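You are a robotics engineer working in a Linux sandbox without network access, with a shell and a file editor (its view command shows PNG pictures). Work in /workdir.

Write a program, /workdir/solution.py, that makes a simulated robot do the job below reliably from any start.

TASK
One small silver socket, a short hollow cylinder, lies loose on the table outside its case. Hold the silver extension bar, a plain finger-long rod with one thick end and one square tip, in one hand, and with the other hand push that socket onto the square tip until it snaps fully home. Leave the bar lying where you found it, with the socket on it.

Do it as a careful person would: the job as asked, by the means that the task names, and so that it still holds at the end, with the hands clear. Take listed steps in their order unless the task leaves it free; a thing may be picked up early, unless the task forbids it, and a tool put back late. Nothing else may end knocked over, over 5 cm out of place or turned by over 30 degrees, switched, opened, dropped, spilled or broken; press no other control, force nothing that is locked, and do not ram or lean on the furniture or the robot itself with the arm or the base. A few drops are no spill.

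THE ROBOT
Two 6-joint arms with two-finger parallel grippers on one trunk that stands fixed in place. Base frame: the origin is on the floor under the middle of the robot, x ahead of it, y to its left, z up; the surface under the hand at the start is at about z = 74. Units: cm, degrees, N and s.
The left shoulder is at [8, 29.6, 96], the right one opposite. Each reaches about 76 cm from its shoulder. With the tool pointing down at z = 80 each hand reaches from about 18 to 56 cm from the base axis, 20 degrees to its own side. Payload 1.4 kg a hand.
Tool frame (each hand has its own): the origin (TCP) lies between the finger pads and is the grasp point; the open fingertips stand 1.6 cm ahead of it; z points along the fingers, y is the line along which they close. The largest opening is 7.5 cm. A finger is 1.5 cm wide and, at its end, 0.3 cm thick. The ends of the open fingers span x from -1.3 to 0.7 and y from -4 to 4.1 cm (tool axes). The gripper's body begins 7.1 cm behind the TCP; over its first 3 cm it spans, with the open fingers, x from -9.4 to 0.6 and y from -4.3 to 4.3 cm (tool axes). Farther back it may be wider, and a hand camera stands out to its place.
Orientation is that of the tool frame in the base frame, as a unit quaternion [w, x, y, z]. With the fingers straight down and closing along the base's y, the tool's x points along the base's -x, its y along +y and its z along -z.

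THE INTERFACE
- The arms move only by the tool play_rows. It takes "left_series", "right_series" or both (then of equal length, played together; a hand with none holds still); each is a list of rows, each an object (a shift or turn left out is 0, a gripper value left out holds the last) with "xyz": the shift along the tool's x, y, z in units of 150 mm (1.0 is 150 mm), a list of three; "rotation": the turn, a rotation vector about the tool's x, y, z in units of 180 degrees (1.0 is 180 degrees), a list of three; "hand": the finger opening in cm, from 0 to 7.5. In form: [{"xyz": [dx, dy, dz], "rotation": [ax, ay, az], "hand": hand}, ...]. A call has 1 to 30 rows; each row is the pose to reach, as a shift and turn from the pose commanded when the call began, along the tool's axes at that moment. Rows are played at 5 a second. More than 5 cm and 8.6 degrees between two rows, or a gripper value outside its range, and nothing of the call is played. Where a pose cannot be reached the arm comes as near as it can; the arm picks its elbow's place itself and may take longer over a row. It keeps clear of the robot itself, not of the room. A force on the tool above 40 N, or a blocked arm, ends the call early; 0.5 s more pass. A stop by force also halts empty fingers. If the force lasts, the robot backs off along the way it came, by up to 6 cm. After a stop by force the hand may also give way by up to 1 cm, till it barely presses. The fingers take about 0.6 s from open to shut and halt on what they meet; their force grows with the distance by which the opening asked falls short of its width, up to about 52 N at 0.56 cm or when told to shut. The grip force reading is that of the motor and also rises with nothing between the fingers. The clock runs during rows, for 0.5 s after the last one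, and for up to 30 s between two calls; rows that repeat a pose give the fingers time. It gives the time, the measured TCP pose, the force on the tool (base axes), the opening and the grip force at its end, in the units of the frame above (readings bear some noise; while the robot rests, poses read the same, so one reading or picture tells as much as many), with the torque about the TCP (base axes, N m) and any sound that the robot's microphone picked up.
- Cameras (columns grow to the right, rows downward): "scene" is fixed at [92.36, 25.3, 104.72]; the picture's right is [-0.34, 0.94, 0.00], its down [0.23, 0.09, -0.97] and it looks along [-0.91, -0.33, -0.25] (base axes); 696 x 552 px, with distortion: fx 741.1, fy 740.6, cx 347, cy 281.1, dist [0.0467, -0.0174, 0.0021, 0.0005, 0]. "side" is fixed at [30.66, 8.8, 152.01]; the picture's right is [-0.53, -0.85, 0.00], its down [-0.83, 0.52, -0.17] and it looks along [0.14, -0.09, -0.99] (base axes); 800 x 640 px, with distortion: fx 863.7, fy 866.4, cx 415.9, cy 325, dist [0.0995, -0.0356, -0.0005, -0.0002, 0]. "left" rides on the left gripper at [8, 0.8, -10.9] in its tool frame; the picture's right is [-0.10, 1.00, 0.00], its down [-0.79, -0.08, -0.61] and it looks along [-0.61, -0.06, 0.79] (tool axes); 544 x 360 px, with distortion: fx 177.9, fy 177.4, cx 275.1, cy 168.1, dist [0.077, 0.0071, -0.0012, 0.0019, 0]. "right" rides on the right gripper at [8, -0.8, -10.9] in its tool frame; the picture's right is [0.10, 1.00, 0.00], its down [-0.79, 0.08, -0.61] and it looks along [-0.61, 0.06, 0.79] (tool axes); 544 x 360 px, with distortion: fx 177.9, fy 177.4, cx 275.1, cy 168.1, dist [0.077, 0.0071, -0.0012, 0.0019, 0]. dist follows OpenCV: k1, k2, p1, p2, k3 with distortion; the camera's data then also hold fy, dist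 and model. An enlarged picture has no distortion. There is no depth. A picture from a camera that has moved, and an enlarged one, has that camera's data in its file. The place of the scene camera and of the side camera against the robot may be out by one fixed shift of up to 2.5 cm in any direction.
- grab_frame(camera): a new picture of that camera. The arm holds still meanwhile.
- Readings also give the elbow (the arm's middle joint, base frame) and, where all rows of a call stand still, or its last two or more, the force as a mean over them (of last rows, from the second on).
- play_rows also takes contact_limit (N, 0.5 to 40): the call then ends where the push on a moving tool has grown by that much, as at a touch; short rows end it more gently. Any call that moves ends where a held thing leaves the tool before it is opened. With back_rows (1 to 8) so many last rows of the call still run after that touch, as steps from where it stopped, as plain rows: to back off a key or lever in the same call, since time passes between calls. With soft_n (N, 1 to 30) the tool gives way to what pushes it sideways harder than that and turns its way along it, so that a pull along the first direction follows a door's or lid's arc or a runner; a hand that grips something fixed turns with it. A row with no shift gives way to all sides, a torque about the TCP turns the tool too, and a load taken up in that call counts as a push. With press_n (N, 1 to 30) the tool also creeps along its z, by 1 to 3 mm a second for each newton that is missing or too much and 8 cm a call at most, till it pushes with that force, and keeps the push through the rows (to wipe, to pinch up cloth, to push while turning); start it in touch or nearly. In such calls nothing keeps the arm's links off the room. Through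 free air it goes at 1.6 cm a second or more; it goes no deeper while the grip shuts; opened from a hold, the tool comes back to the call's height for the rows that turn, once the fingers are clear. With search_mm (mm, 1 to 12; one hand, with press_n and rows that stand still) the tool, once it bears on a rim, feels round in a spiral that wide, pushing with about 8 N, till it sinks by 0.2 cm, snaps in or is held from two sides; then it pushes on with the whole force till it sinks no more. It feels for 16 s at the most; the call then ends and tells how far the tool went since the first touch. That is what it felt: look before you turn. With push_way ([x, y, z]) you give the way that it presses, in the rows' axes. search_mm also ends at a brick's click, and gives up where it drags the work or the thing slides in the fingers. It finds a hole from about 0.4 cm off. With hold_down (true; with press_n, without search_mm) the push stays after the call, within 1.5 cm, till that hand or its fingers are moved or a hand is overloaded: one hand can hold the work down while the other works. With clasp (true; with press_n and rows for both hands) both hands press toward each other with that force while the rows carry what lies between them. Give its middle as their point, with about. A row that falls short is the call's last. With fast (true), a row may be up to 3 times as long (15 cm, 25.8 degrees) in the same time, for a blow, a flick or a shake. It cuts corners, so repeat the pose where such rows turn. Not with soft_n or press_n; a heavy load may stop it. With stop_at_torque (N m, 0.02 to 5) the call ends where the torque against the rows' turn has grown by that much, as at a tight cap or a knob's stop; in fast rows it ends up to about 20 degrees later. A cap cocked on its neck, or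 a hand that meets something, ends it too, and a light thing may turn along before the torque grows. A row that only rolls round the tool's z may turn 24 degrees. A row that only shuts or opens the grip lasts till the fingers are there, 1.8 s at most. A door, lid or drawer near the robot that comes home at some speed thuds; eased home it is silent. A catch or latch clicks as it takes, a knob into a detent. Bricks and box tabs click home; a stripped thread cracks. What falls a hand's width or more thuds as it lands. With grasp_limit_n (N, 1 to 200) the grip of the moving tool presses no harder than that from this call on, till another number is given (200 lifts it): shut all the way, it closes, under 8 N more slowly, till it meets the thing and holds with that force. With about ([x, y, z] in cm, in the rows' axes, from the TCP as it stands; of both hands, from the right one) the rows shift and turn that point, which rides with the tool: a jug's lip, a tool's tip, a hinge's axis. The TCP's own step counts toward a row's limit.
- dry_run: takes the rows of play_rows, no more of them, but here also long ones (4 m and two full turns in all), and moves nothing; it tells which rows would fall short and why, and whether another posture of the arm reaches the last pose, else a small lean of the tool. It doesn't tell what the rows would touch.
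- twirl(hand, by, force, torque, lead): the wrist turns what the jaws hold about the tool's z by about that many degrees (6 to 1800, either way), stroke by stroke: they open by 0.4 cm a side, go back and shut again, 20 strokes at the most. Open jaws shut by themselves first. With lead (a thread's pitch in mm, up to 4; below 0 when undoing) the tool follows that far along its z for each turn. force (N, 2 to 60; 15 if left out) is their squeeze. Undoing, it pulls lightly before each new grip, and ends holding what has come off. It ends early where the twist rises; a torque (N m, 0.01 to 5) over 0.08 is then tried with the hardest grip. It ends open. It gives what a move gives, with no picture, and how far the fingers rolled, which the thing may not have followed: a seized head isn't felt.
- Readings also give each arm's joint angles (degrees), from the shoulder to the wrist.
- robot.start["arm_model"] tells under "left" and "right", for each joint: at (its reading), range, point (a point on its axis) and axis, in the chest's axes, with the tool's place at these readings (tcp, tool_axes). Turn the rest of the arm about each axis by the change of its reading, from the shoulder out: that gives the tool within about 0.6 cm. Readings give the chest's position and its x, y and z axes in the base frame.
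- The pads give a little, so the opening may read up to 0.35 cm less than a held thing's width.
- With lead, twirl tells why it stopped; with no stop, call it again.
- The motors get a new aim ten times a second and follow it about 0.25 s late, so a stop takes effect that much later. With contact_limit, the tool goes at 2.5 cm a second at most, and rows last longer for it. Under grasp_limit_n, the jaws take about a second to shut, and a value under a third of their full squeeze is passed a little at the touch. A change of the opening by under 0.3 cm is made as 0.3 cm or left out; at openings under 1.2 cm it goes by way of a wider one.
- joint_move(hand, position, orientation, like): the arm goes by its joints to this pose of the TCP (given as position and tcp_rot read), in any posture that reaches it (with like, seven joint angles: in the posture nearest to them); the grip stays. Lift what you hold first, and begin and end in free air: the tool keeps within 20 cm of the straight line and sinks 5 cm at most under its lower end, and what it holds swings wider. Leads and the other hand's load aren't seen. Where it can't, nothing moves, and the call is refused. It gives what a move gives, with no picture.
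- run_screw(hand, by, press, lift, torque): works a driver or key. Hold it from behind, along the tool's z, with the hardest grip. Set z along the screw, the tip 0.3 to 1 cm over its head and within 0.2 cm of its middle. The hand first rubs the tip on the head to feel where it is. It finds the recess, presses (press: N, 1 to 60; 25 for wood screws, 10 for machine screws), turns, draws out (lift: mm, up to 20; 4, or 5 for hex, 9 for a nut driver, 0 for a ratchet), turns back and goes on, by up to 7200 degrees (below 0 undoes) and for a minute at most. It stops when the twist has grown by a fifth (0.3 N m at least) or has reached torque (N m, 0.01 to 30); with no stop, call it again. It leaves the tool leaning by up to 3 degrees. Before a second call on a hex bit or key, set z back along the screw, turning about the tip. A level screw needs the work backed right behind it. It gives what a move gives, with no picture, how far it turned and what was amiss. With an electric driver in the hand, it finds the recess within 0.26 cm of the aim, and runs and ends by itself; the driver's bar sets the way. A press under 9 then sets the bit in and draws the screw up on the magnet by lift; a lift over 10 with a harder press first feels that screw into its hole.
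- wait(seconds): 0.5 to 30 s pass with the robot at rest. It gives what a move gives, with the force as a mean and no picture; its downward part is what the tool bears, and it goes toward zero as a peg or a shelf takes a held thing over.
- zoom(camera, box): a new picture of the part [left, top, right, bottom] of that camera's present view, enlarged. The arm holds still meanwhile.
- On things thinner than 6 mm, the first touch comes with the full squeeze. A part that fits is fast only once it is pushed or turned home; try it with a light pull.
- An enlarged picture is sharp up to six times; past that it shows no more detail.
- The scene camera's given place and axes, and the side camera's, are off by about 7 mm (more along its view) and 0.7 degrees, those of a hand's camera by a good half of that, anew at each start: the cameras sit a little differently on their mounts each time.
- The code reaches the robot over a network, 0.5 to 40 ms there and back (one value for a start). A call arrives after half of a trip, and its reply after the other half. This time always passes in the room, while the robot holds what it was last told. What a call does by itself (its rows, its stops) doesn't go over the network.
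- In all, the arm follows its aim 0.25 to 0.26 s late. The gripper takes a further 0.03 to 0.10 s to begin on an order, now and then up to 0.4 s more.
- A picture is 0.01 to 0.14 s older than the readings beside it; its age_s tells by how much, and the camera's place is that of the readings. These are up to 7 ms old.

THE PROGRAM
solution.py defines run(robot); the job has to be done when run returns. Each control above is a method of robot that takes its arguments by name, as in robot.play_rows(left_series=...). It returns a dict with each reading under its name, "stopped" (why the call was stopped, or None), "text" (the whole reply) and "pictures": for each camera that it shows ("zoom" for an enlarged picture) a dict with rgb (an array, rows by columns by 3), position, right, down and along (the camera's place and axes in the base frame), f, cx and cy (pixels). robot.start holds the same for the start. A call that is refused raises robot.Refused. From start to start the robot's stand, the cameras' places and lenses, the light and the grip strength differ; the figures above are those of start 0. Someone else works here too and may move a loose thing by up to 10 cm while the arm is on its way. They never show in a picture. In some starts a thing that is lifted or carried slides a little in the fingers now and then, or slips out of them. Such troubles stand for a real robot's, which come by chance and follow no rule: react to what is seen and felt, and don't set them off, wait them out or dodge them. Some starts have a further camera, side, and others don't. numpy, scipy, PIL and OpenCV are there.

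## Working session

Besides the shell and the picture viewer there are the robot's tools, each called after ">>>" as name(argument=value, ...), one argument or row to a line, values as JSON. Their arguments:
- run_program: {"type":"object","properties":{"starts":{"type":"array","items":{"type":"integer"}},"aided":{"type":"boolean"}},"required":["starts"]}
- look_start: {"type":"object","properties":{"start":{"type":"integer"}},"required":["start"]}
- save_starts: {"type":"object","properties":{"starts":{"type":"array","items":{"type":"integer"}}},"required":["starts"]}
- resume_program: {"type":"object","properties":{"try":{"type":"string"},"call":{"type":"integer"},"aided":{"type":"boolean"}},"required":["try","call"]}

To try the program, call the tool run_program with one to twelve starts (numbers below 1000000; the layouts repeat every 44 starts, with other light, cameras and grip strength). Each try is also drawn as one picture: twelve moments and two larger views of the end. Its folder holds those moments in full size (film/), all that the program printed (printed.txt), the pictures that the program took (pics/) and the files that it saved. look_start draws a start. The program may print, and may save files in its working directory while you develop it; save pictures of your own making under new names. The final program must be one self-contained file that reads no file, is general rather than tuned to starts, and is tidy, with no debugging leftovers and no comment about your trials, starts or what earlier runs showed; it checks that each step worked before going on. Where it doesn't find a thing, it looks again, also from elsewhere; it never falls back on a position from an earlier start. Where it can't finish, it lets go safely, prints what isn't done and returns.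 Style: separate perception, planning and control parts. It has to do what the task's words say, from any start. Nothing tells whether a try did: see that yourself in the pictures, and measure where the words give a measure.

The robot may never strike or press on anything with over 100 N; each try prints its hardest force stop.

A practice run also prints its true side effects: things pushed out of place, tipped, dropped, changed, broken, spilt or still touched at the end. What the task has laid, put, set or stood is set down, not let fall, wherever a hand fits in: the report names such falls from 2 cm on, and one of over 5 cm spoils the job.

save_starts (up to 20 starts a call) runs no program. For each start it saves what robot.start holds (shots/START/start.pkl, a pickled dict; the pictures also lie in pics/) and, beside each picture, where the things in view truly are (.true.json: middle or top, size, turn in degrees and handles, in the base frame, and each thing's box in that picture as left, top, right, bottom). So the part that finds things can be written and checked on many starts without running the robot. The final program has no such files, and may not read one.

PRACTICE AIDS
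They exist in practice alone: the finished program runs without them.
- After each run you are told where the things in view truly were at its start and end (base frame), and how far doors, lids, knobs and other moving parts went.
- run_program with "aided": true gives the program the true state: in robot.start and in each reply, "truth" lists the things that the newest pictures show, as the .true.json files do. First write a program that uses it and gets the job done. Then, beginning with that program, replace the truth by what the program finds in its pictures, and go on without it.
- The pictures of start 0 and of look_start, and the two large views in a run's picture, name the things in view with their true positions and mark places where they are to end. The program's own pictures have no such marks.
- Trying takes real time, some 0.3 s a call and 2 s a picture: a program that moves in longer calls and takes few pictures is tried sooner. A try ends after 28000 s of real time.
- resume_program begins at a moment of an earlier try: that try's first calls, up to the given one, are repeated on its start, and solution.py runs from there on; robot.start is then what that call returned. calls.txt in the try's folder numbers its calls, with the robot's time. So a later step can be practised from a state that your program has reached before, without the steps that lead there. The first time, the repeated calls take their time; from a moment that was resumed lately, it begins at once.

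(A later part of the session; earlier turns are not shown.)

>>> run_program(
  starts=[44,36,45,46,47,41,5,6,7,8],
  aided=true,
)

```text
start 44: the program ran to its end; ended at 481 s after 369 calls; force stops 0; side effects: extension bar was pushed out of place; picture: runs/033_start44/film.png
truly, at the start (base frame, cm): extension bar middle [48.0, 1.2, 74.7], turned 0.0 degrees; 10 mm socket middle [44.7, -5.0, 74.8], turned -90.0 degrees; multimeter dial middle [58.6, 31.0, 77.9], turned to -60.0 degrees (shut -60.0, open 60.0); multimeter middle [60.0, 31.0, 75.7], turned -90.0 degrees; 2.1 mm hex key middle [54.8, -19.6, 74.4], turned -170.0 degrees; 3 mm hex key middle [56.7, -15.9, 75.7], turned -74.0 degrees; 2.5 mm hex key middle [56.7, -16.5, 75.7], turned -74.0 degrees; 2.2 mm hex key middle [56.6, -17.0, 75.7], turned -74.0 degrees; 2 mm hex key middle [56.7, -17.2, 75.7], turned -74.0 degrees; 1.5 mm hex key middle [56.8, -17.6, 75.7], turned -74.0 degrees; 1.3 mm hex key middle [56.8, -17.9, 75.7], turned -74.0 degrees; hex key holder middle [58.0, -15.3, 74.9], turned -74.0 degrees; 4 mm hex key middle [55.8, -19.0, 74.2], turned 8.0 degrees; 6 mm hex key middle [57.8, -15.0, 75.2], turned -74.0 degrees; 5 mm hex key middle [57.8, -15.9, 75.2], turned -74.0 degrees; 4.5 mm hex key middle [57.7, -16.6, 75.2], turned -74.0 degrees
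truly, at the end (base frame, cm): extension bar middle [45.4, 8.2, 74.8], turned 169.0 degrees; wall switch toggle middle [47.3, -36.4, 75.6], turned to -26.0 degrees (shut -26.0, open 26.0); wall switch middle [48.7, -37.1, 75.6], turned -98.0 degrees; red test probe middle [49.1, -38.8, 77.3], turned 155.0 degrees; 10 mm socket middle [46.1, 12.1, 74.8], turned 171.0 degrees; red test lead middle [52.0, -38.7, 76.5]; black test lead middle [51.4, -38.3, 74.7]; 2.1 mm hex key middle [54.8, -19.6, 74.4], turned -170.0 degrees; spare lead with a bare end middle [55.6, -36.9, 76.7]; 4 mm hex key middle [55.8, -19.0, 74.2], turned 8.0 degrees; multimeter dial middle [58.6, 31.0, 77.9], turned to -60.0 degrees (shut -60.0, open 60.0); 1.3 mm hex key middle [56.8, -17.9, 75.7], turned -74.0 degrees; 1.5 mm hex key middle [56.8, -17.6, 75.7], turned -74.0 degrees; 2 mm hex key middle [56.7, -17.2, 75.7], turned -74.0 degrees; 2.2 mm hex key middle [56.6, -17.0, 75.7], turned -74.0 degrees; 2.5 mm hex key middle [56.7, -16.5, 75.7], turned -74.0 degrees
truly, parts that move: multimeter dial turns from -60 (shut) to 60 (open) degrees: -60 at the start, -60 to -60 on the way, -60 at the end; wall switch toggle turns from -26 (shut) to 26 (open) degrees: -26 at the start, -26 to -26 on the way, -26 at the end
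fault ('bar', (44, 8), 90)
The socket is on the bar, and the bar lies where it was found.

start 36: the program ran to its end; ended at 645 s after 539 calls; force stops 0; side effects: none; picture: runs/033_start36/film.png
truly, at the start (base frame, cm): extension bar middle [48.0, 1.2, 74.7], turned 0.0 degrees; 10 mm socket middle [44.7, -5.0, 74.8], turned -90.0 degrees; 2.1 mm hex key middle [54.8, -19.6, 74.4], turned -170.0 degrees; 3 mm hex key middle [56.7, -15.9, 75.7], turned -74.0 degrees; 2.5 mm hex key middle [56.7, -16.5, 75.7], turned -74.0 degrees; 2.2 mm hex key middle [56.6, -17.0, 75.7], turned -74.0 degrees; 2 mm hex key middle [56.7, -17.2, 75.7], turned -74.0 degrees; 1.5 mm hex key middle [56.8, -17.6, 75.7], turned -74.0 degrees; 1.3 mm hex key middle [56.8, -17.9, 75.7], turned -74.0 degrees; 4 mm hex key middle [55.8, -19.0, 74.2], turned 8.0 degrees; hex key holder middle [58.0, -15.3, 74.9], turned -74.0 degrees; 4.5 mm hex key middle [57.7, -16.6, 75.2], turned -74.0 degrees; 5 mm hex key middle [57.8, -15.9, 75.2], turned -74.0 degrees; 6 mm hex key middle [57.8, -15.0, 75.2], turned -74.0 degrees; 3.5 mm hex key middle [57.8, -17.8, 75.2], turned -74.0 degrees; wall switch toggle middle [47.3, -36.4, 75.6], turned to -26.0 degrees (shut -26.0, open 26.0)
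truly, at the end (base frame, cm): extension bar middle [48.4, 0.8, 74.8], turned -6.0 degrees; wall switch toggle middle [47.3, -36.4, 75.6], turned to -26.0 degrees (shut -26.0, open 26.0); wall switch middle [48.7, -37.1, 75.6], turned -98.0 degrees; red test probe middle [49.1, -38.8, 77.3], turned 155.0 degrees; red test lead middle [52.0, -38.7, 76.5]; black test lead middle [51.4, -38.3, 74.7]; 2.1 mm hex key middle [54.8, -19.6, 74.4], turned -170.0 degrees; spare lead with a bare end middle [55.6, -36.9, 76.7]; multimeter dial middle [58.6, 31.0, 77.9], turned to -60.0 degrees (shut -60.0, open 60.0); 4 mm hex key middle [55.8, -19.0, 74.2], turned 8.0 degrees; 1.3 mm hex key middle [56.8, -17.9, 75.7], turned -74.0 degrees; 1.5 mm hex key middle [56.8, -17.6, 75.7], turned -74.0 degrees; 2 mm hex key middle [56.7, -17.2, 75.7], turned -74.0 degrees; 2.2 mm hex key middle [56.6, -17.0, 75.7], turned -74.0 degrees; 2.5 mm hex key middle [56.7, -16.5, 75.7], turned -74.0 degrees; 3 mm hex key middle [56.7, -15.9, 75.7], turned -74.0 degrees
truly, parts that move: wall switch toggle turns from -26 (shut) to 26 (open) degrees: -26 at the start, -26 to -26 on the way, -26 at the end; multimeter dial turns from -60 (shut) to 60 (open) degrees: -60 at the start, -60 to -60 on the way, -60 at the end
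fault bar at engage
Setback: injected drop
Setback: stopped in row 7 (left hand): the held thing left the tool
Setback: the bar was not found within reach
The socket is on the bar, and the bar lies where it was found.

start 45: the program ran to its end; ended at 8198 s after 8317 calls; force stops 2, the hardest at 40 N; side effects: extension bar was pushed out of place; picture: runs/033_start45/film.png
truly, at the start (base frame, cm): extension bar middle [53.0, 6.3, 74.7], turned 0.0 degrees; 10 mm socket middle [49.7, 0.0, 74.8], turned -90.0 degrees; 2.1 mm hex key middle [59.8, -14.6, 74.4], turned -170.0 degrees; wall switch toggle middle [52.3, -31.4, 75.6], turned to -26.0 degrees (shut -26.0, open 26.0); 2.2 mm hex key middle [61.7, -11.9, 75.7], turned -74.0 degrees; 2 mm hex key middle [61.7, -12.2, 75.7], turned -74.0 degrees; 1.5 mm hex key middle [61.8, -12.6, 75.7], turned -74.0 degrees; 1.3 mm hex key middle [61.8, -12.9, 75.7], turned -74.0 degrees; 2.5 mm hex key middle [61.7, -11.5, 75.7], turned -74.0 degrees; 3 mm hex key middle [61.7, -10.9, 75.7], turned -74.0 degrees; 4 mm hex key middle [60.8, -14.0, 74.2], turned 8.0 degrees; wall switch middle [53.7, -32.1, 75.6], turned -98.0 degrees; hex key holder middle [63.0, -10.3, 74.9], turned -74.0 degrees; red test probe middle [54.1, -33.7, 77.3], turned 155.0 degrees; 3.5 mm hex key middle [62.8, -12.8, 75.2], turned -74.0 degrees; 4.5 mm hex key middle [62.7, -11.6, 75.2], turned -74.0 degrees
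truly, at the end (base frame, cm): extension bar middle [46.3, 12.6, 74.7], turned -99.0 degrees; wall switch toggle middle [52.3, -31.4, 75.6], turned to -26.0 degrees (shut -26.0, open 26.0); red test probe middle [54.1, -33.7, 77.3], turned 155.0 degrees; wall switch middle [53.7, -32.1, 75.6], turned -98.0 degrees; red test lead middle [57.0, -33.6, 76.5]; black test lead middle [56.4, -33.3, 74.7]; red lead plug middle [55.6, -37.2, 74.4], turned 146.0 degrees; spare lead with a bare end middle [60.6, -31.9, 76.7]; 2.1 mm hex key middle [59.8, -14.6, 74.4], turned -170.0 degrees; black lead plug middle [62.0, -31.1, 74.4], turned 80.0 degrees; 10 mm socket middle [49.7, 0.0, 74.8], turned -90.0 degrees; 4 mm hex key middle [60.8, -14.0, 74.2], turned 8.0 degrees; black test probe middle [64.6, -30.2, 74.7], turned 71.0 degrees; 1.3 mm hex key middle [61.8, -12.9, 75.7], turned -74.0 degrees; 1.5 mm hex key middle [61.8, -12.6, 75.7], turned -74.0 degrees; 2 mm hex key middle [61.7, -12.2, 75.7], turned -74.0 degrees
truly, parts that move: wall switch toggle turns from -26 (shut) to 26 (open) degrees: -26 at the start, -26 to -26 on the way, -26 at the end; multimeter dial turns from -60 (shut) to 60 (open) degrees: -60 at the start, -60 to -60 on the way, -60 at the end
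fault ('bar', (46, 12), 170)
Setback: the bar was not found within reach
Setback: the bar was not found within reach
Setback: the bar was not found within reach
Setback: the bar was not found within reach
Setback: stopped in row 2 (left hand): the force on the tool passed its limit at 40 N (the readings
Setback: the bar was not found within reach
Setback: stopped in row 2 (left hand): the force on the tool passed its limit at 40 N (the readings
Setback: the bar was not found within reach
Setback: the bar was not found within reach
Setback: the bar was not found within reach
Setback: the bar was not found within reach
Setback: the bar was not found within reach
Setback: the bar was not found within reach
Setback: the bar was not found within reach
Setback: the bar was not found within reach
Setback: the bar was not found within reach
Not done: the socket is not on the bar.

start 46: the program ran to its end; ended at 271 s after 220 calls; force stops 0; side effects: extension bar was pushed out of place; picture: runs/033_start46/film.png
truly, at the start (base frame, cm): extension bar middle [53.0, -3.8, 74.7], turned 0.0 degrees; 10 mm socket middle [49.7, -10.0, 74.8], turned -90.0 degrees; 2.1 mm hex key middle [59.8, -24.6, 74.4], turned -170.0 degrees; 3 mm hex key middle [61.7, -20.9, 75.7], turned -74.0 degrees; 2.2 mm hex key middle [61.6, -22.0, 75.7], turned -74.0 degrees; 2.5 mm hex key middle [61.7, -21.5, 75.7], turned -74.0 degrees; 2 mm hex key middle [61.7, -22.2, 75.7], turned -74.0 degrees; 1.5 mm hex key middle [61.8, -22.6, 75.7], turned -74.0 degrees; 1.3 mm hex key middle [61.8, -22.9, 75.7], turned -74.0 degrees; 4 mm hex key middle [60.8, -24.0, 74.2], turned 8.0 degrees; hex key holder middle [63.0, -20.3, 74.9], turned -74.0 degrees; 4.5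 mm hex key middle [62.7, -21.6, 75.2], turned -74.0 degrees; 5 mm hex key middle [62.8, -20.9, 75.2], turned -74.0 degrees; 6 mm hex key middle [62.8, -20.0, 75.2], turned -74.0 degrees; 3.5 mm hex key middle [62.8, -22.8, 75.2], turned -74.0 degrees; wall switch middle [53.7, -42.1, 75.6], turned -98.0 degrees
truly, at the end (base frame, cm): extension bar middle [37.5, 8.0, 74.8], turned -2.0 degrees; 10 mm socket middle [37.3, 4.1, 74.8], turned -4.0 degrees; wall switch middle [53.7, -42.1, 75.6], turned -98.0 degrees; 2.1 mm hex key middle [59.8, -24.6, 74.4], turned -170.0 degrees; red test probe middle [54.1, -43.8, 77.3], turned 155.0 degrees; 4 mm hex key middle [60.8, -24.0, 74.2], turned 8.0 degrees; 1.3 mm hex key middle [61.8, -22.9, 75.7], turned -74.0 degrees; 2 mm hex key middle [61.7, -22.2, 75.7], turned -74.0 degrees; 1.5 mm hex key middle [61.8, -22.6, 75.7], turned -74.0 degrees; 2.2 mm hex key middle [61.6, -22.0, 75.7], turned -74.0 degrees; 2.5 mm hex key middle [61.7, -21.5, 75.7], turned -74.0 degrees; multimeter dial middle [63.6, 26.0, 77.9], turned to -60.0 degrees (shut -60.0, open 60.0); 3 mm hex key middle [61.7, -20.9, 75.7], turned -74.0 degrees; red test lead middle [57.0, -43.7, 76.5]; black test lead middle [56.4, -43.3, 74.7]; hex key holder middle [63.0, -20.3, 74.9], turned -74.0 degrees
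truly, parts that move: multimeter dial turns from -60 (shut) to 60 (open) degrees: -60 at the start, -60 to -60 on the way, -60 at the end; wall switch toggle turns from -26 (shut) to 26 (open) degrees: -26 at the start, -26 to -26 on the way, -26 at the end; socket case lid turns from 0 (shut) to 165 (open) degrees: -0 at the start, -0 to -0 on the way, -0 at the end
fault ('bar', (56, 4), 45)
Setback: stopped in row 5 (left hand): the held thing left the tool
The socket is on the bar, and the bar lies where it was found.

start 47: the program ran to its end; ended at 386 s after 301 calls; force stops 0; side effects: none; picture: runs/033_start47/film.png
truly, at the start (base frame, cm): extension bar middle [53.0, 1.2, 74.7], turned 0.0 degrees; 10 mm socket middle [49.7, -5.0, 74.8], turned -90.0 degrees; 2.1 mm hex key middle [59.8, -19.6, 74.4], turned -170.0 degrees; 2.2 mm hex key middle [61.6, -17.0, 75.7], turned -74.0 degrees; 2 mm hex key middle [61.7, -17.2, 75.7], turned -74.0 degrees; 1.5 mm hex key middle [61.8, -17.6, 75.7], turned -74.0 degrees; 2.5 mm hex key middle [61.7, -16.5, 75.7], turned -74.0 degrees; 1.3 mm hex key middle [61.8, -17.9, 75.7], turned -74.0 degrees; 3 mm hex key middle [61.7, -15.9, 75.7], turned -74.0 degrees; 4 mm hex key middle [60.8, -19.0, 74.2], turned 8.0 degrees; hex key holder middle [63.0, -15.3, 74.9], turned -74.0 degrees; wall switch middle [53.7, -37.1, 75.6], turned -98.0 degrees; 4.5 mm hex key middle [62.7, -16.6, 75.2], turned -74.0 degrees; 3.5 mm hex key middle [62.8, -17.8, 75.2], turned -74.0 degrees; 5 mm hex key middle [62.8, -15.9, 75.2], turned -74.0 degrees; 6 mm hex key middle [62.8, -15.0, 75.2], turned -74.0 degrees
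truly, at the end (base frame, cm): extension bar middle [53.7, 1.2, 74.8], turned 0.0 degrees; wall switch toggle middle [52.3, -36.4, 75.6], turned to -26.0 degrees (shut -26.0, open 26.0); wall switch middle [53.7, -37.1, 75.6], turned -98.0 degrees; red test probe middle [54.1, -38.8, 77.3], turned 155.0 degrees; red test lead middle [57.0, -38.7, 76.5]; black test lead middle [56.4, -38.3, 74.7]; 2.1 mm hex key middle [59.8, -19.6, 74.4], turned -170.0 degrees; spare lead with a bare end middle [60.6, -36.9, 76.7]; multimeter dial middle [63.6, 31.0, 77.9], turned to -60.0 degrees (shut -60.0, open 60.0); 4 mm hex key middle [60.8, -19.0, 74.2], turned 8.0 degrees; 1.3 mm hex key middle [61.8, -17.9, 75.7], turned -74.0 degrees; 1.5 mm hex key middle [61.8, -17.6, 75.7], turned -74.0 degrees; 2 mm hex key middle [61.7, -17.2, 75.7], turned -74.0 degrees; 2.2 mm hex key middle [61.6, -17.0, 75.7], turned -74.0 degrees; 2.5 mm hex key middle [61.7, -16.5, 75.7], turned -74.0 degrees; 3 mm hex key middle [61.7, -15.9, 75.7], turned -74.0 degrees
truly, parts that move: multimeter dial turns from -60 (shut) to 60 (open) degrees: -60 at the start, -60 to -60 on the way, -60 at the end; socket case lid turns from 0 (shut) to 165 (open) degrees: -0 at the start, -0 to -0 on the way, -0 at the end; socket case catch turns from 0 (shut) to 25 (open) degrees: -0 at the start, -0 to -0 on the way, -0 at the end; wall switch toggle turns from -26 (shut) to 26 (open) degrees: -26 at the start, -26 to -26 on the way, -26 at the end
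fault ('socket', (42, -10), 180)
The socket is on the bar, and the bar lies where it was found.

start 41: the program ran to its end; ended at 220 s after 177 calls; force stops 0; side effects: none; picture: runs/033_start41/film.png
truly, at the start (base frame, cm): extension bar middle [53.0, 1.2, 74.7], turned 0.0 degrees; 10 mm socket middle [49.7, -5.0, 74.8], turned -90.0 degrees; multimeter dial middle [63.6, 31.0, 77.9], turned to -60.0 degrees (shut -60.0, open 60.0); multimeter middle [65.0, 31.0, 75.7], turned -90.0 degrees; wall switch toggle middle [52.3, -36.4, 75.6], turned to -26.0 degrees (shut -26.0, open 26.0); 2.2 mm hex key middle [61.6, -17.0, 75.7], turned -74.0 degrees; 3 mm hex key middle [61.7, -15.9, 75.7], turned -74.0 degrees; 2.5 mm hex key middle [61.7, -16.5, 75.7], turned -74.0 degrees; 2 mm hex key middle [61.7, -17.2, 75.7], turned -74.0 degrees; 1.5 mm hex key middle [61.8, -17.6, 75.7], turned -74.0 degrees; 1.3 mm hex key middle [61.8, -17.9, 75.7], turned -74.0 degrees; 4 mm hex key middle [60.8, -19.0, 74.2], turned 8.0 degrees; hex key holder middle [63.0, -15.3, 74.9], turned -74.0 degrees; wall switch middle [53.7, -37.1, 75.6], turned -98.0 degrees; 4.5 mm hex key middle [62.7, -16.6, 75.2], turned -74.0 degrees; 5 mm hex key middle [62.8, -15.9, 75.2], turned -74.0 degrees
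truly, at the end (base frame, cm): extension bar middle [53.3, 1.3, 74.8], turned 2.0 degrees; wall switch toggle middle [52.3, -36.4, 75.6], turned to -26.0 degrees (shut -26.0, open 26.0); wall switch middle [53.7, -37.1, 75.6], turned -98.0 degrees; red test probe middle [54.1, -38.8, 77.3], turned 155.0 degrees; red test lead middle [57.0, -38.7, 76.5]; black test lead middle [56.4, -38.3, 74.7]; 2.1 mm hex key middle [59.8, -19.6, 74.4], turned -170.0 degrees; spare lead with a bare end middle [60.6, -36.9, 76.7]; 4 mm hex key middle [60.8, -19.0, 74.2], turned 8.0 degrees; multimeter dial middle [63.6, 31.0, 77.9], turned to -60.0 degrees (shut -60.0, open 60.0); 1.3 mm hex key middle [61.8, -17.9, 75.7], turned -74.0 degrees; 1.5 mm hex key middle [61.8, -17.6, 75.7], turned -74.0 degrees; 2 mm hex key middle [61.7, -17.2, 75.7], turned -74.0 degrees; 2.2 mm hex key middle [61.6, -17.0, 75.7], turned -74.0 degrees; 2.5 mm hex key middle [61.7, -16.5, 75.7], turned -74.0 degrees; 3 mm hex key middle [61.7, -15.9, 75.7], turned -74.0 degrees
truly, parts that move: multimeter dial turns from -60 (shut) to 60 (open) degrees: -60 at the start, -60 to -60 on the way, -60 at the end; wall switch toggle turns from -26 (shut) to 26 (open) degrees: -26 at the start, -26 to -26 on the way, -26 at the end; socket case lid turns from 0 (shut) to 165 (open) degrees: -0 at the start, -0 to -0 on the way, -0 at the end
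fault ('socket', (45, -9), 90)
The socket is on the bar, and the bar lies where it was found.

start 5: the program ran to its end; ended at 271 s after 238 calls; force stops 0; side effects: none; picture: runs/033_start5/film.png
truly, at the start (base frame, cm): extension bar middle [53.0, 6.2, 74.7], turned 0.0 degrees; 10 mm socket middle [49.7, 0.0, 74.8], turned -90.0 degrees; 2.2 mm hex key middle [61.6, -12.0, 75.7], turned -74.0 degrees; 2.5 mm hex key middle [61.7, -11.5, 75.7], turned -74.0 degrees; 3 mm hex key middle [61.7, -10.9, 75.7], turned -74.0 degrees; 4 mm hex key middle [60.8, -14.0, 74.2], turned 8.0 degrees; hex key holder middle [63.0, -10.3, 74.9], turned -74.0 degrees; wall switch middle [53.7, -32.1, 75.6], turned -98.0 degrees; 4.5 mm hex key middle [62.7, -11.6, 75.2], turned -74.0 degrees; 5 mm hex key middle [62.8, -10.9, 75.2], turned -74.0 degrees; red test probe middle [54.1, -33.8, 77.3], turned 155.0 degrees; 6 mm hex key middle [62.8, -10.0, 75.2], turned -74.0 degrees; red test lead middle [57.0, -33.7, 76.5]; black test lead middle [56.4, -33.3, 74.7]; spare lead with a bare end middle [60.6, -31.9, 76.7]; black lead plug middle [61.9, -31.1, 74.4], turned 80.0 degrees
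truly, at the end (base frame, cm): extension bar middle [52.6, 6.4, 74.8], turned -2.0 degrees; wall switch toggle middle [52.3, -31.4, 75.6], turned to -26.0 degrees (shut -26.0, open 26.0); red test probe middle [54.1, -33.8, 77.3], turned 155.0 degrees; wall switch middle [53.7, -32.1, 75.6], turned -98.0 degrees; red test lead middle [57.0, -33.7, 76.5]; black test lead middle [56.4, -33.3, 74.7]; red lead plug middle [55.6, -37.2, 74.4], turned 146.0 degrees; spare lead with a bare end middle [60.6, -31.9, 76.7]; 10 mm socket middle [52.5, 2.5, 74.8], turned 175.0 degrees; black lead plug middle [61.9, -31.1, 74.4], turned 80.0 degrees; multimeter dial middle [63.6, 36.0, 77.9], turned to -60.0 degrees (shut -60.0, open 60.0); 4 mm hex key middle [60.8, -14.0, 74.2], turned 8.0 degrees; black test probe middle [64.6, -30.2, 74.7], turned 71.0 degrees; 2.2 mm hex key middle [61.6, -12.0, 75.7], turned -74.0 degrees; 2.5 mm hex key middle [61.7, -11.5, 75.7], turned -74.0 degrees; multimeter middle [65.0, 36.0, 75.7], turned -90.0 degrees
truly, parts that move: multimeter dial turns from -60 (shut) to 60 (open) degrees: -60 at the start, -60 to -60 on the way, -60 at the end; socket case lid turns from 0 (shut) to 165 (open) degrees: -0 at the start, -0 to -0 on the way, -0 at the end; wall switch toggle turns from -26 (shut) to 26 (open) degrees: -26 at the start, -26 to -26 on the way, -26 at the end
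fault ('socket', (54, -6), 0)
The socket is on the bar, and the bar lies where it was found.

start 6: the program ran to its end; ended at 566 s after 452 calls; force stops 0; side effects: extension bar was pushed out of place; picture: runs/033_start6/film.png
truly, at the start (base frame, cm): extension bar middle [53.0, -3.8, 74.7], turned 0.0 degrees; 10 mm socket middle [49.7, -10.0, 74.8], turned -90.0 degrees; multimeter dial middle [63.6, 26.0, 77.9], turned to -60.0 degrees (shut -60.0, open 60.0); 2.1 mm hex key middle [59.8, -24.6, 74.4], turned -170.0 degrees; 3 mm hex key middle [61.7, -20.9, 75.7], turned -74.0 degrees; 2.5 mm hex key middle [61.7, -21.5, 75.7], turned -74.0 degrees; 2.2 mm hex key middle [61.6, -22.0, 75.7], turned -74.0 degrees; 2 mm hex key middle [61.7, -22.2, 75.7], turned -74.0 degrees; 1.5 mm hex key middle [61.8, -22.6, 75.7], turned -74.0 degrees; 1.3 mm hex key middle [61.8, -22.9, 75.7], turned -74.0 degrees; multimeter middle [65.0, 26.0, 75.7], turned -90.0 degrees; 4 mm hex key middle [60.8, -24.0, 74.2], turned 8.0 degrees; hex key holder middle [63.0, -20.3, 74.9], turned -74.0 degrees; 4.5 mm hex key middle [62.7, -21.6, 75.2], turned -74.0 degrees; 6 mm hex key middle [62.8, -20.0, 75.2], turned -74.0 degrees; 5 mm hex key middle [62.8, -20.9, 75.2], turned -74.0 degrees
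truly, at the end (base frame, cm): extension bar middle [26.3, 20.1, 74.8], turned 62.0 degrees; 10 mm socket middle [29.8, 18.2, 74.8], turned 63.0 degrees; wall switch middle [53.7, -42.1, 75.6], turned -98.0 degrees; 2.1 mm hex key middle [59.8, -24.6, 74.4], turned -170.0 degrees; red test probe middle [54.1, -43.8, 77.3], turned 155.0 degrees; 4 mm hex key middle [60.8, -24.0, 74.2], turned 8.0 degrees; 1.3 mm hex key middle [61.8, -22.9, 75.7], turned -74.0 degrees; 2 mm hex key middle [61.7, -22.2, 75.7], turned -74.0 degrees; 1.5 mm hex key middle [61.8, -22.6, 75.7], turned -74.0 degrees; 2.2 mm hex key middle [61.6, -22.0, 75.7], turned -74.0 degrees; 2.5 mm hex key middle [61.7, -21.5, 75.7], turned -74.0 degrees; red test lead middle [57.0, -43.7, 76.5]; 3 mm hex key middle [61.7, -20.9, 75.7], turned -74.0 degrees; black test lead middle [56.4, -43.3, 74.7]; multimeter dial middle [63.6, 26.0, 77.9], turned to -60.0 degrees (shut -60.0, open 60.0); hex key holder middle [63.0, -20.3, 74.9], turned -74.0 degrees
truly, parts that move: multimeter dial turns from -60 (shut) to 60 (open) degrees: -60 at the start, -60 to -60 on the way, -60 at the end; wall switch toggle turns from -26 (shut) to 26 (open) degrees: -26 at the start, -26 to -26 on the way, -26 at the end; socket case lid turns from 0 (shut) to 165 (open) degrees: -0 at the start, -0 to -0 on the way, -0 at the end
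fault ('bar', (26, 20), -30)
Setback: the bar was not found within reach
Setback: the bar does not lie where it was found
Setback: an arm fell short of its path
Setback: an arm fell short of its path
Setback: an arm fell short of its path
Setback: an arm fell short of its path
Setback: an arm fell short of its path
Setback: a move was refused: it found no way there; nothing moved
Setback: a move was refused: it found no way there; nothing moved
Setback: a move was refused: it found no way there; nothing moved
Setback: a move was refused: it found no way there; nothing moved
Setback: a move was refused: it found no way there; nothing moved
Setback: a move was refused: it found no way there; nothing moved
Setback: a move was refused: it found no way there; nothing moved
Setback: a move was refused: it found no way there; nothing moved
Setback: a move was refused: it found no way there; nothing moved
Not done: the socket is on the bar, but the bar was not seen back in its place.

start 7: the program ran to its end; ended at 268 s after 222 calls; force stops 0; side effects: none; picture: runs/033_start7/film.png
truly, at the start (base frame, cm): extension bar middle [53.0, 1.2, 74.7], turned 0.0 degrees; 10 mm socket middle [49.7, -5.0, 74.8], turned -90.0 degrees; multimeter dial middle [63.6, 31.0, 77.9], turned to -60.0 degrees (shut -60.0, open 60.0); multimeter middle [65.0, 31.0, 75.7], turned -90.0 degrees; 2.1 mm hex key middle [59.8, -19.6, 74.4], turned -170.0 degrees; 3 mm hex key middle [61.7, -15.9, 75.7], turned -74.0 degrees; 2.2 mm hex key middle [61.6, -17.0, 75.7], turned -74.0 degrees; 2.5 mm hex key middle [61.7, -16.5, 75.7], turned -74.0 degrees; 2 mm hex key middle [61.7, -17.2, 75.7], turned -74.0 degrees; 1.5 mm hex key middle [61.8, -17.6, 75.7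], turned -74.0 degrees; 1.3 mm hex key middle [61.8, -17.9, 75.7], turned -74.0 degrees; 4 mm hex key middle [60.8, -19.0, 74.2], turned 8.0 degrees; hex key holder middle [63.0, -15.3, 74.9], turned -74.0 degrees; 4.5 mm hex key middle [62.7, -16.6, 75.2], turned -74.0 degrees; 5 mm hex key middle [62.8, -15.9, 75.2], turned -74.0 degrees; 6 mm hex key middle [62.8, -15.0, 75.2], turned -74.0 degrees
truly, at the end (base frame, cm): extension bar middle [53.3, 1.3, 74.8], turned 0.0 degrees; wall switch toggle middle [52.3, -36.4, 75.6], turned to -26.0 degrees (shut -26.0, open 26.0); wall switch middle [53.7, -37.1, 75.6], turned -98.0 degrees; red test probe middle [54.1, -38.8, 77.3], turned 155.0 degrees; red test lead middle [57.0, -38.7, 76.5]; black test lead middle [56.4, -38.3, 74.7]; 2.1 mm hex key middle [59.8, -19.6, 74.4], turned -170.0 degrees; red lead plug middle [55.6, -42.2, 74.4], turned 146.0 degrees; spare lead with a bare end middle [60.6, -36.9, 76.7]; multimeter dial middle [63.6, 31.0, 77.9], turned to -60.0 degrees (shut -60.0, open 60.0); 4 mm hex key middle [60.8, -19.0, 74.2], turned 8.0 degrees; 1.3 mm hex key middle [61.8, -17.9, 75.7], turned -74.0 degrees; 1.5 mm hex key middle [61.8, -17.6, 75.7], turned -74.0 degrees; 2 mm hex key middle [61.7, -17.2, 75.7], turned -74.0 degrees; 2.2 mm hex key middle [61.6, -17.0, 75.7], turned -74.0 degrees; 2.5 mm hex key middle [61.7, -16.5, 75.7], turned -74.0 degrees
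truly, parts that move: multimeter dial turns from -60 (shut) to 60 (open) degrees: -60 at the start, -60 to -60 on the way, -60 at the end; socket case lid turns from 0 (shut) to 165 (open) degrees: -0 at the start, -0 to -0 on the way, -0 at the end; wall switch toggle turns from -26 (shut) to 26 (open) degrees: -26 at the start, -26 to -26 on the way, -26 at the end
fault ('socket', (27, -22), 120)
Setback: stopped in row 5 (right hand): the held thing left the tool
The socket is on the bar, and the bar lies where it was found.

start 8: the program ran to its end; ended at 571 s after 524 calls; force stops 1, the hardest at 40 N; side effects: none; picture: runs/033_start8/film.png
truly, at the start (base frame, cm): extension bar middle [48.0, 1.2, 74.7], turned 0.0 degrees; 10 mm socket middle [44.7, -5.0, 74.8], turned -90.0 degrees; 2.1 mm hex key middle [54.8, -19.6, 74.4], turned -170.0 degrees; 3 mm hex key middle [56.7, -15.9, 75.7], turned -74.0 degrees; 2.5 mm hex key middle [56.7, -16.5, 75.7], turned -74.0 degrees; 2.2 mm hex key middle [56.6, -17.0, 75.7], turned -74.0 degrees; 2 mm hex key middle [56.7, -17.2, 75.7], turned -74.0 degrees; 1.5 mm hex key middle [56.8, -17.6, 75.7], turned -74.0 degrees; 1.3 mm hex key middle [56.8, -17.9, 75.7], turned -74.0 degrees; hex key holder middle [58.0, -15.3, 74.9], turned -74.0 degrees; 4 mm hex key middle [55.8, -19.0, 74.2], turned 8.0 degrees; 6 mm hex key middle [57.8, -15.0, 75.2], turned -74.0 degrees; 5 mm hex key middle [57.8, -15.9, 75.2], turned -74.0 degrees; 4.5 mm hex key middle [57.7, -16.6, 75.2], turned -74.0 degrees; 3.5 mm hex key middle [57.8, -17.8, 75.2], turned -74.0 degrees; wall switch middle [48.7, -37.1, 75.6], turned -98.0 degrees
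truly, at the end (base frame, cm): extension bar middle [38.1, 7.9, 74.8], turned 7.0 degrees; wall switch toggle middle [47.3, -36.4, 75.6], turned to -26.0 degrees (shut -26.0, open 26.0); wall switch middle [48.7, -37.1, 75.6], turned -98.0 degrees; red test probe middle [49.1, -38.8, 77.3], turned 155.0 degrees; red test lead middle [52.0, -38.7, 76.5]; black test lead middle [51.4, -38.3, 74.7]; 2.1 mm hex key middle [54.8, -19.6, 74.4], turned -170.0 degrees; 10 mm socket middle [38.5, 4.1, 74.8], turned 97.0 degrees; spare lead with a bare end middle [55.6, -36.9, 76.7]; 4 mm hex key middle [55.8, -19.0, 74.2], turned 8.0 degrees; multimeter dial middle [58.6, 31.0, 77.9], turned to -60.0 degrees (shut -60.0, open 60.0); 1.3 mm hex key middle [56.8, -17.9, 75.7], turned -74.0 degrees; red lead plug middle [50.6, -42.2, 74.4], turned 146.0 degrees; 1.5 mm hex key middle [56.8, -17.6, 75.7], turned -74.0 degrees; 2 mm hex key middle [56.7, -17.2, 75.7], turned -74.0 degrees; 2.2 mm hex key middle [56.6, -17.0, 75.7], turned -74.0 degrees
truly, parts that move: wall switch toggle turns from -26 (shut) to 26 (open) degrees: -26 at the start, -26 to -26 on the way, -26 at the end; multimeter dial turns from -60 (shut) to 60 (open) degrees: -60 at the start, -60 to -60 on the way, -60 at the end; socket case lid turns from 0 (shut) to 165 (open) degrees: -0 at the start, -0 to -0 on the way, -0 at the end
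fault ('bar', (53, -2), -135)
Setback: stopped in row 2 (left hand): the force on the tool passed its limit at 40 N (the readings
The socket is on the bar, and the bar lies where it was found.
```

```bash
cd /workdir; awk '/FAULT displaced/{f=1} f{print}' runs/033_start45/log.txt | cut -c1-150 | grep -v "^  truth" | sed -n 1,70p; grep -n "FAULT\|^#" runs/033_start45/log.txt | cut -c1-250| head; grep truth runs/033_start45/log.txt | awk '{print $4,$5,$6,$7,$8,$9}' | uniq -c | head -30
```

```text
FAULT displaced
take_stock #115 t=140.2 
take #115 t=140.2 left
  fit #117 fingers 0.65 roll 0 d [ 0.1   0.19 -0.47] [-0. -0. -0.]
  spots #118 bar [[45.75, 9.75], [49.75, -2.5], [60.25, -15.0]]
  fit #119 bar 0.49 roll 90 d [ 0.39 -0.35  0.95] [-5.7  9.7 13.8]
  fit #119 bar 0.30 roll 120 d [ 0.8  -0.82  1.51] [-0.5 -5.8 -8.9]
  fit #119 bar 0.19 roll 60 d [-0.63  0.06 -0.37] [  0.5   3.1 -15.9]
  fit #119 bar 0.18 roll 90 d [ 0.13  0.2  -0.64] [-5.8 12.8  8.5]
  fit #120 bar 0.16 roll 0 d [ 0.03 -0.32  1.54] [ 3.  -2.5 -5.3]
  fit #120 bar 0.13 roll 90 d [0.14 0.05 0.63] [8.2 1.2 3.1]
  fit #120 bar 0.11 roll 30 d [-0.14  0.99 -1.8 ] [10.3 -0.4  0.8]
  fit #120 bar 0.09 roll 90 d [-0.1  -0.15  0.59] [3.4 4.5 6.7]
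  fit #121 bar 0.19 roll 150 d [-0.27  0.28 -0.05] [ 3.8 -4.  -9.9]
  fit #121 bar 0.18 roll 150 d [-0.07 -0.15  1.3 ] [ 0.7 -1.2 -1.6]
  fit #121 bar 0.22 roll 120 d [ 0.23  0.16 -0.  ] [11.9 -1.  -7.1]
  fit #121 bar 0.13 roll 60 d [-0.37 -0.17  0.48] [-12.1  -6.4  -1.3]
  fit #122 bar 0.48 roll 165 d [ 0.05 -0.05  0.04] [-5.1  0.2  0.4]
  fit #122 bar 0.31 roll 105 d [ 0.26 -0.54  0.44] [-1.1  2.8  1.6]
  fit #124 fingers 0.81 roll 0 d [ 0.1   0.18 -0.46] [ 0. -0. -0.]
  fit #125 bar 0.49 roll 90 d [1.55 0.89 1.88] [4.9 1.8 3.1]
  fit #125 bar 0.33 roll 15 d [ 1.41 -0.99  1.99] [1.2 0.7 0.5]
  fit #127 bar 0.48 roll 0 d [ 0.13 -0.4  -0.42] [-1.6 -1.1 -1.9]
  fit #127 bar 0.33 roll 105 d [-0.15 -2.55  0.16] [-4.7 -4.1 -6.4]
  fit #131 bar 0.42 roll 0 d [-0.03  0.42 -0.41] [ 0.7 -1.  -0.3]
  fit #134 bar 0.41 roll 0 d [ 0.16 -0.14  0.08] [-0.7 -0.   1.1]
  fit #143 bar 0.42 roll 0 d [ 0.03 -0.15  0.05] [-0.4  0.4  0.8]
  fit #152 bar 0.42 roll 0 d [ 0.05 -0.07  0.  ] [-0.4  0.3  0.6]
  fit #161 bar 0.43 roll 0 d [-0.01  0.03 -0.  ] [ 0.  -0.  -0.1]
  fit #170 bar 0.43 roll 0 d [-0.01  0.02 -0.01] [ 0.1 -0.1 -0.3]
  fit #179 bar 0.43 roll 0 d [ 0.   -0.04 -0.01] [-0.   0.1  0.4]
  fit #188 bar 0.43 roll 0 d [ 0.01 -0.01  0.02] [-0.2  0.  -0.2]
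  fit #197 bar 0.42 roll 0 d [-0.01  0.03 -0.01] [ 0.  -0.1 -0.2]
  fit #206 bar 0.44 roll 0 d [ 0.   -0.01  0.01] [-0.   0.1  0.2]
  fit #215 bar 0.42 roll 0 d [ 0.01 -0.01  0.02] [-0.2  0.1  0.1]
  fit #218 fingers 0.78 roll 0 d [ 0.1   0.18 -0.44] [ 0. -0. -0.]
  spots #219 bar []
  fit #221 fingers 0.78 roll 0 d [ 0.1   0.17 -0.42] [ 0. -0. -0.]
  spots #222 bar [[18.5, 20.0]]
  fit #223 bar 0.25 roll 0 d [ 0.12  0.81 -1.07] [ 1.4 -3.8 -0.9]
  fit #223 bar 0.21 roll 120 d [ 0.02 -0.17  0.22] [-9.4  1.9  0.6]
  fit #223 bar 0.07 roll 90 d [-0.08 -0.58  0.92] [-0.3 -1.3  1. ]
  fit #223 bar 0.06 roll 0 d [-0.18 -1.21  0.93] [ 0.7  0.2 -0.6]
  fit #225 fingers 0.75 roll 0 d [ 0.09  0.17 -0.42] [ 0. -0. -0.]
  spots #226 bar [[45.5, 9.5], [64.75, -11.0], [49.5, -2.5]]
  fit #227 bar 0.48 roll 0 d [ 0.18 -0.15  1.07] [-9.6  2.9  4.3]
  fit #227 bar 0.25 roll 120 d [ 0.44 -0.68  1.92] [-0.5 -1.9 -4.5]
  fit #227 bar 0.23 roll 30 d [ 0.16 -0.18  1.04] [-8.6  8.9 -8.6]
  fit #227 bar 0.19 roll 0 d [ 0.22  0.27 -0.12] [ 3.2  3.8 -5.8]
  fit #228 bar 0.31 roll 60 d [-0.33  0.03  0.3 ] [-4.7 14.1 24.6]
  fit #228 bar 0.21 roll 60 d [-0.31  0.    0.28] [ 4.7  3.2 -0.7]
  fit #228 bar 0.15 roll 30 d [-0.34 -0.09  0.3 ] [-7.5  1.8 -5.8]
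  fit #228 bar 0.14 roll 120 d [-0.41  0.08  0.14] [6.1 9.9 4.3]
  fit #229 bar 0.16 roll 0 d [-0.71 -0.31  1.6 ] [ 1.5 -2.4  2.5]
  fit #229 bar 0.14 roll 90 d [-0.33  0.39  0.48] [ 8.9 -0.9 -1. ]
  fit #229 bar 0.08 roll 150 d [-0.41 -0.27  1.02] [1.9 2.5 1.9]
  fit #229 bar 0.11 roll 0 d [-0.23 -0.26  0.73] [ 2.2 -1.4 -2.7]
  fit #230 bar 0.49 roll 75 d [ 0.02 -0.07  0.25] [-2.6 -2.8 -3.7]
  fit #230 bar 0.28 roll 120 d [ 0.31 -0.42  0.26] [-1.7  0.4 -3.7]
  fit #232 fingers 0.79 roll 0 d [ 0.1   0.17 -0.43] [ 0. -0. -0.]
  fit #233 bar 0.48 roll 0 d [1.53 0.94 2.05] [4.8 2.1 2.8]
  fit #233 bar 0.33 roll 0 d [ 1.34 -0.65  0.96] [-1.2  0.4  2. ]
  fit #235 bar 0.49 roll 0 d [ 0.19 -0.38 -0.46] [-0.8 -1.  -2.6]
  fit #235 bar 0.36 roll 0 d [-0.09 -2.57  0.12] [-4.1  0.3  4.1]
  fit #242 bar 0.42 roll 0 d [-0.15  0.22 -0.21] [-0.4 -1.   0.8]
  fit #251 bar 0.42 roll 0 d [ 0.    0.12 -0.27] [-0.5 -1.1 -1.6]
  fit #260 bar 0.40 roll 0 d [ 0.15 -0.21  0.02] [ 0.5 -0.2 -0.5]
  fit #269 bar 0.41 roll 0 d [ 0.06 -0.02 -0.04] [ 0.2  0.  -0.1]
  fit #278 bar 0.40 roll 0 d [-0.04 -0.03 -0.01] [-1.1 -1.6 -5.3]
  fit #287 bar 0.41 roll 0 d [0.01 0.05 0.05] [ 0.1 -0.3 -1.4]
44:FAULT displace (46, 12) 170 2
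80:FAULT displaced
1301:#2513 t=2512.1 stopped in row 2 (left hand): the force on the tool passed its limit at 40 N (the readings are from after the stop); the commanded pose is now the measured one ['stops so far: 1, the hardest at 40 N', 'stopped in row 2 (left hand)
1305:#2514 t=2514.7 None ['stops so far: 1, the hardest at 40 N']
1306:#2515 t=2516.8 None ['stops so far: 1, the hardest at 40 N']
1324:#2521 t=2525.2 None ['stops so far: 1, the hardest at 40 N']
1330:#2524 t=2529.1 None ['stops so far: 1, the hardest at 40 N']
1334:#2526 t=2531.9 None ['stops so far: 1, the hardest at 40 N']
1335:#2527 t=2532.8 None ['stops so far: 1, the hardest at 40 N']
1336:#2528 t=2533.7 None ['stops so far: 1, the hardest at 40 N']
     13 [('ext', [53.0, 6.3, 74.7], 0.0, 92),
      1 [('ext', [52.8, 6.3, 77.4], 0.0, 93),
     11 [('ext', [38.5, 8.9, 74.7], -29.0, 92),
      1 [('ext', [38.6, 9.2, 76.8], -29.0, 93),
   1588 [('ext', [46.3, 12.6, 74.7], -99.0, 92),
```

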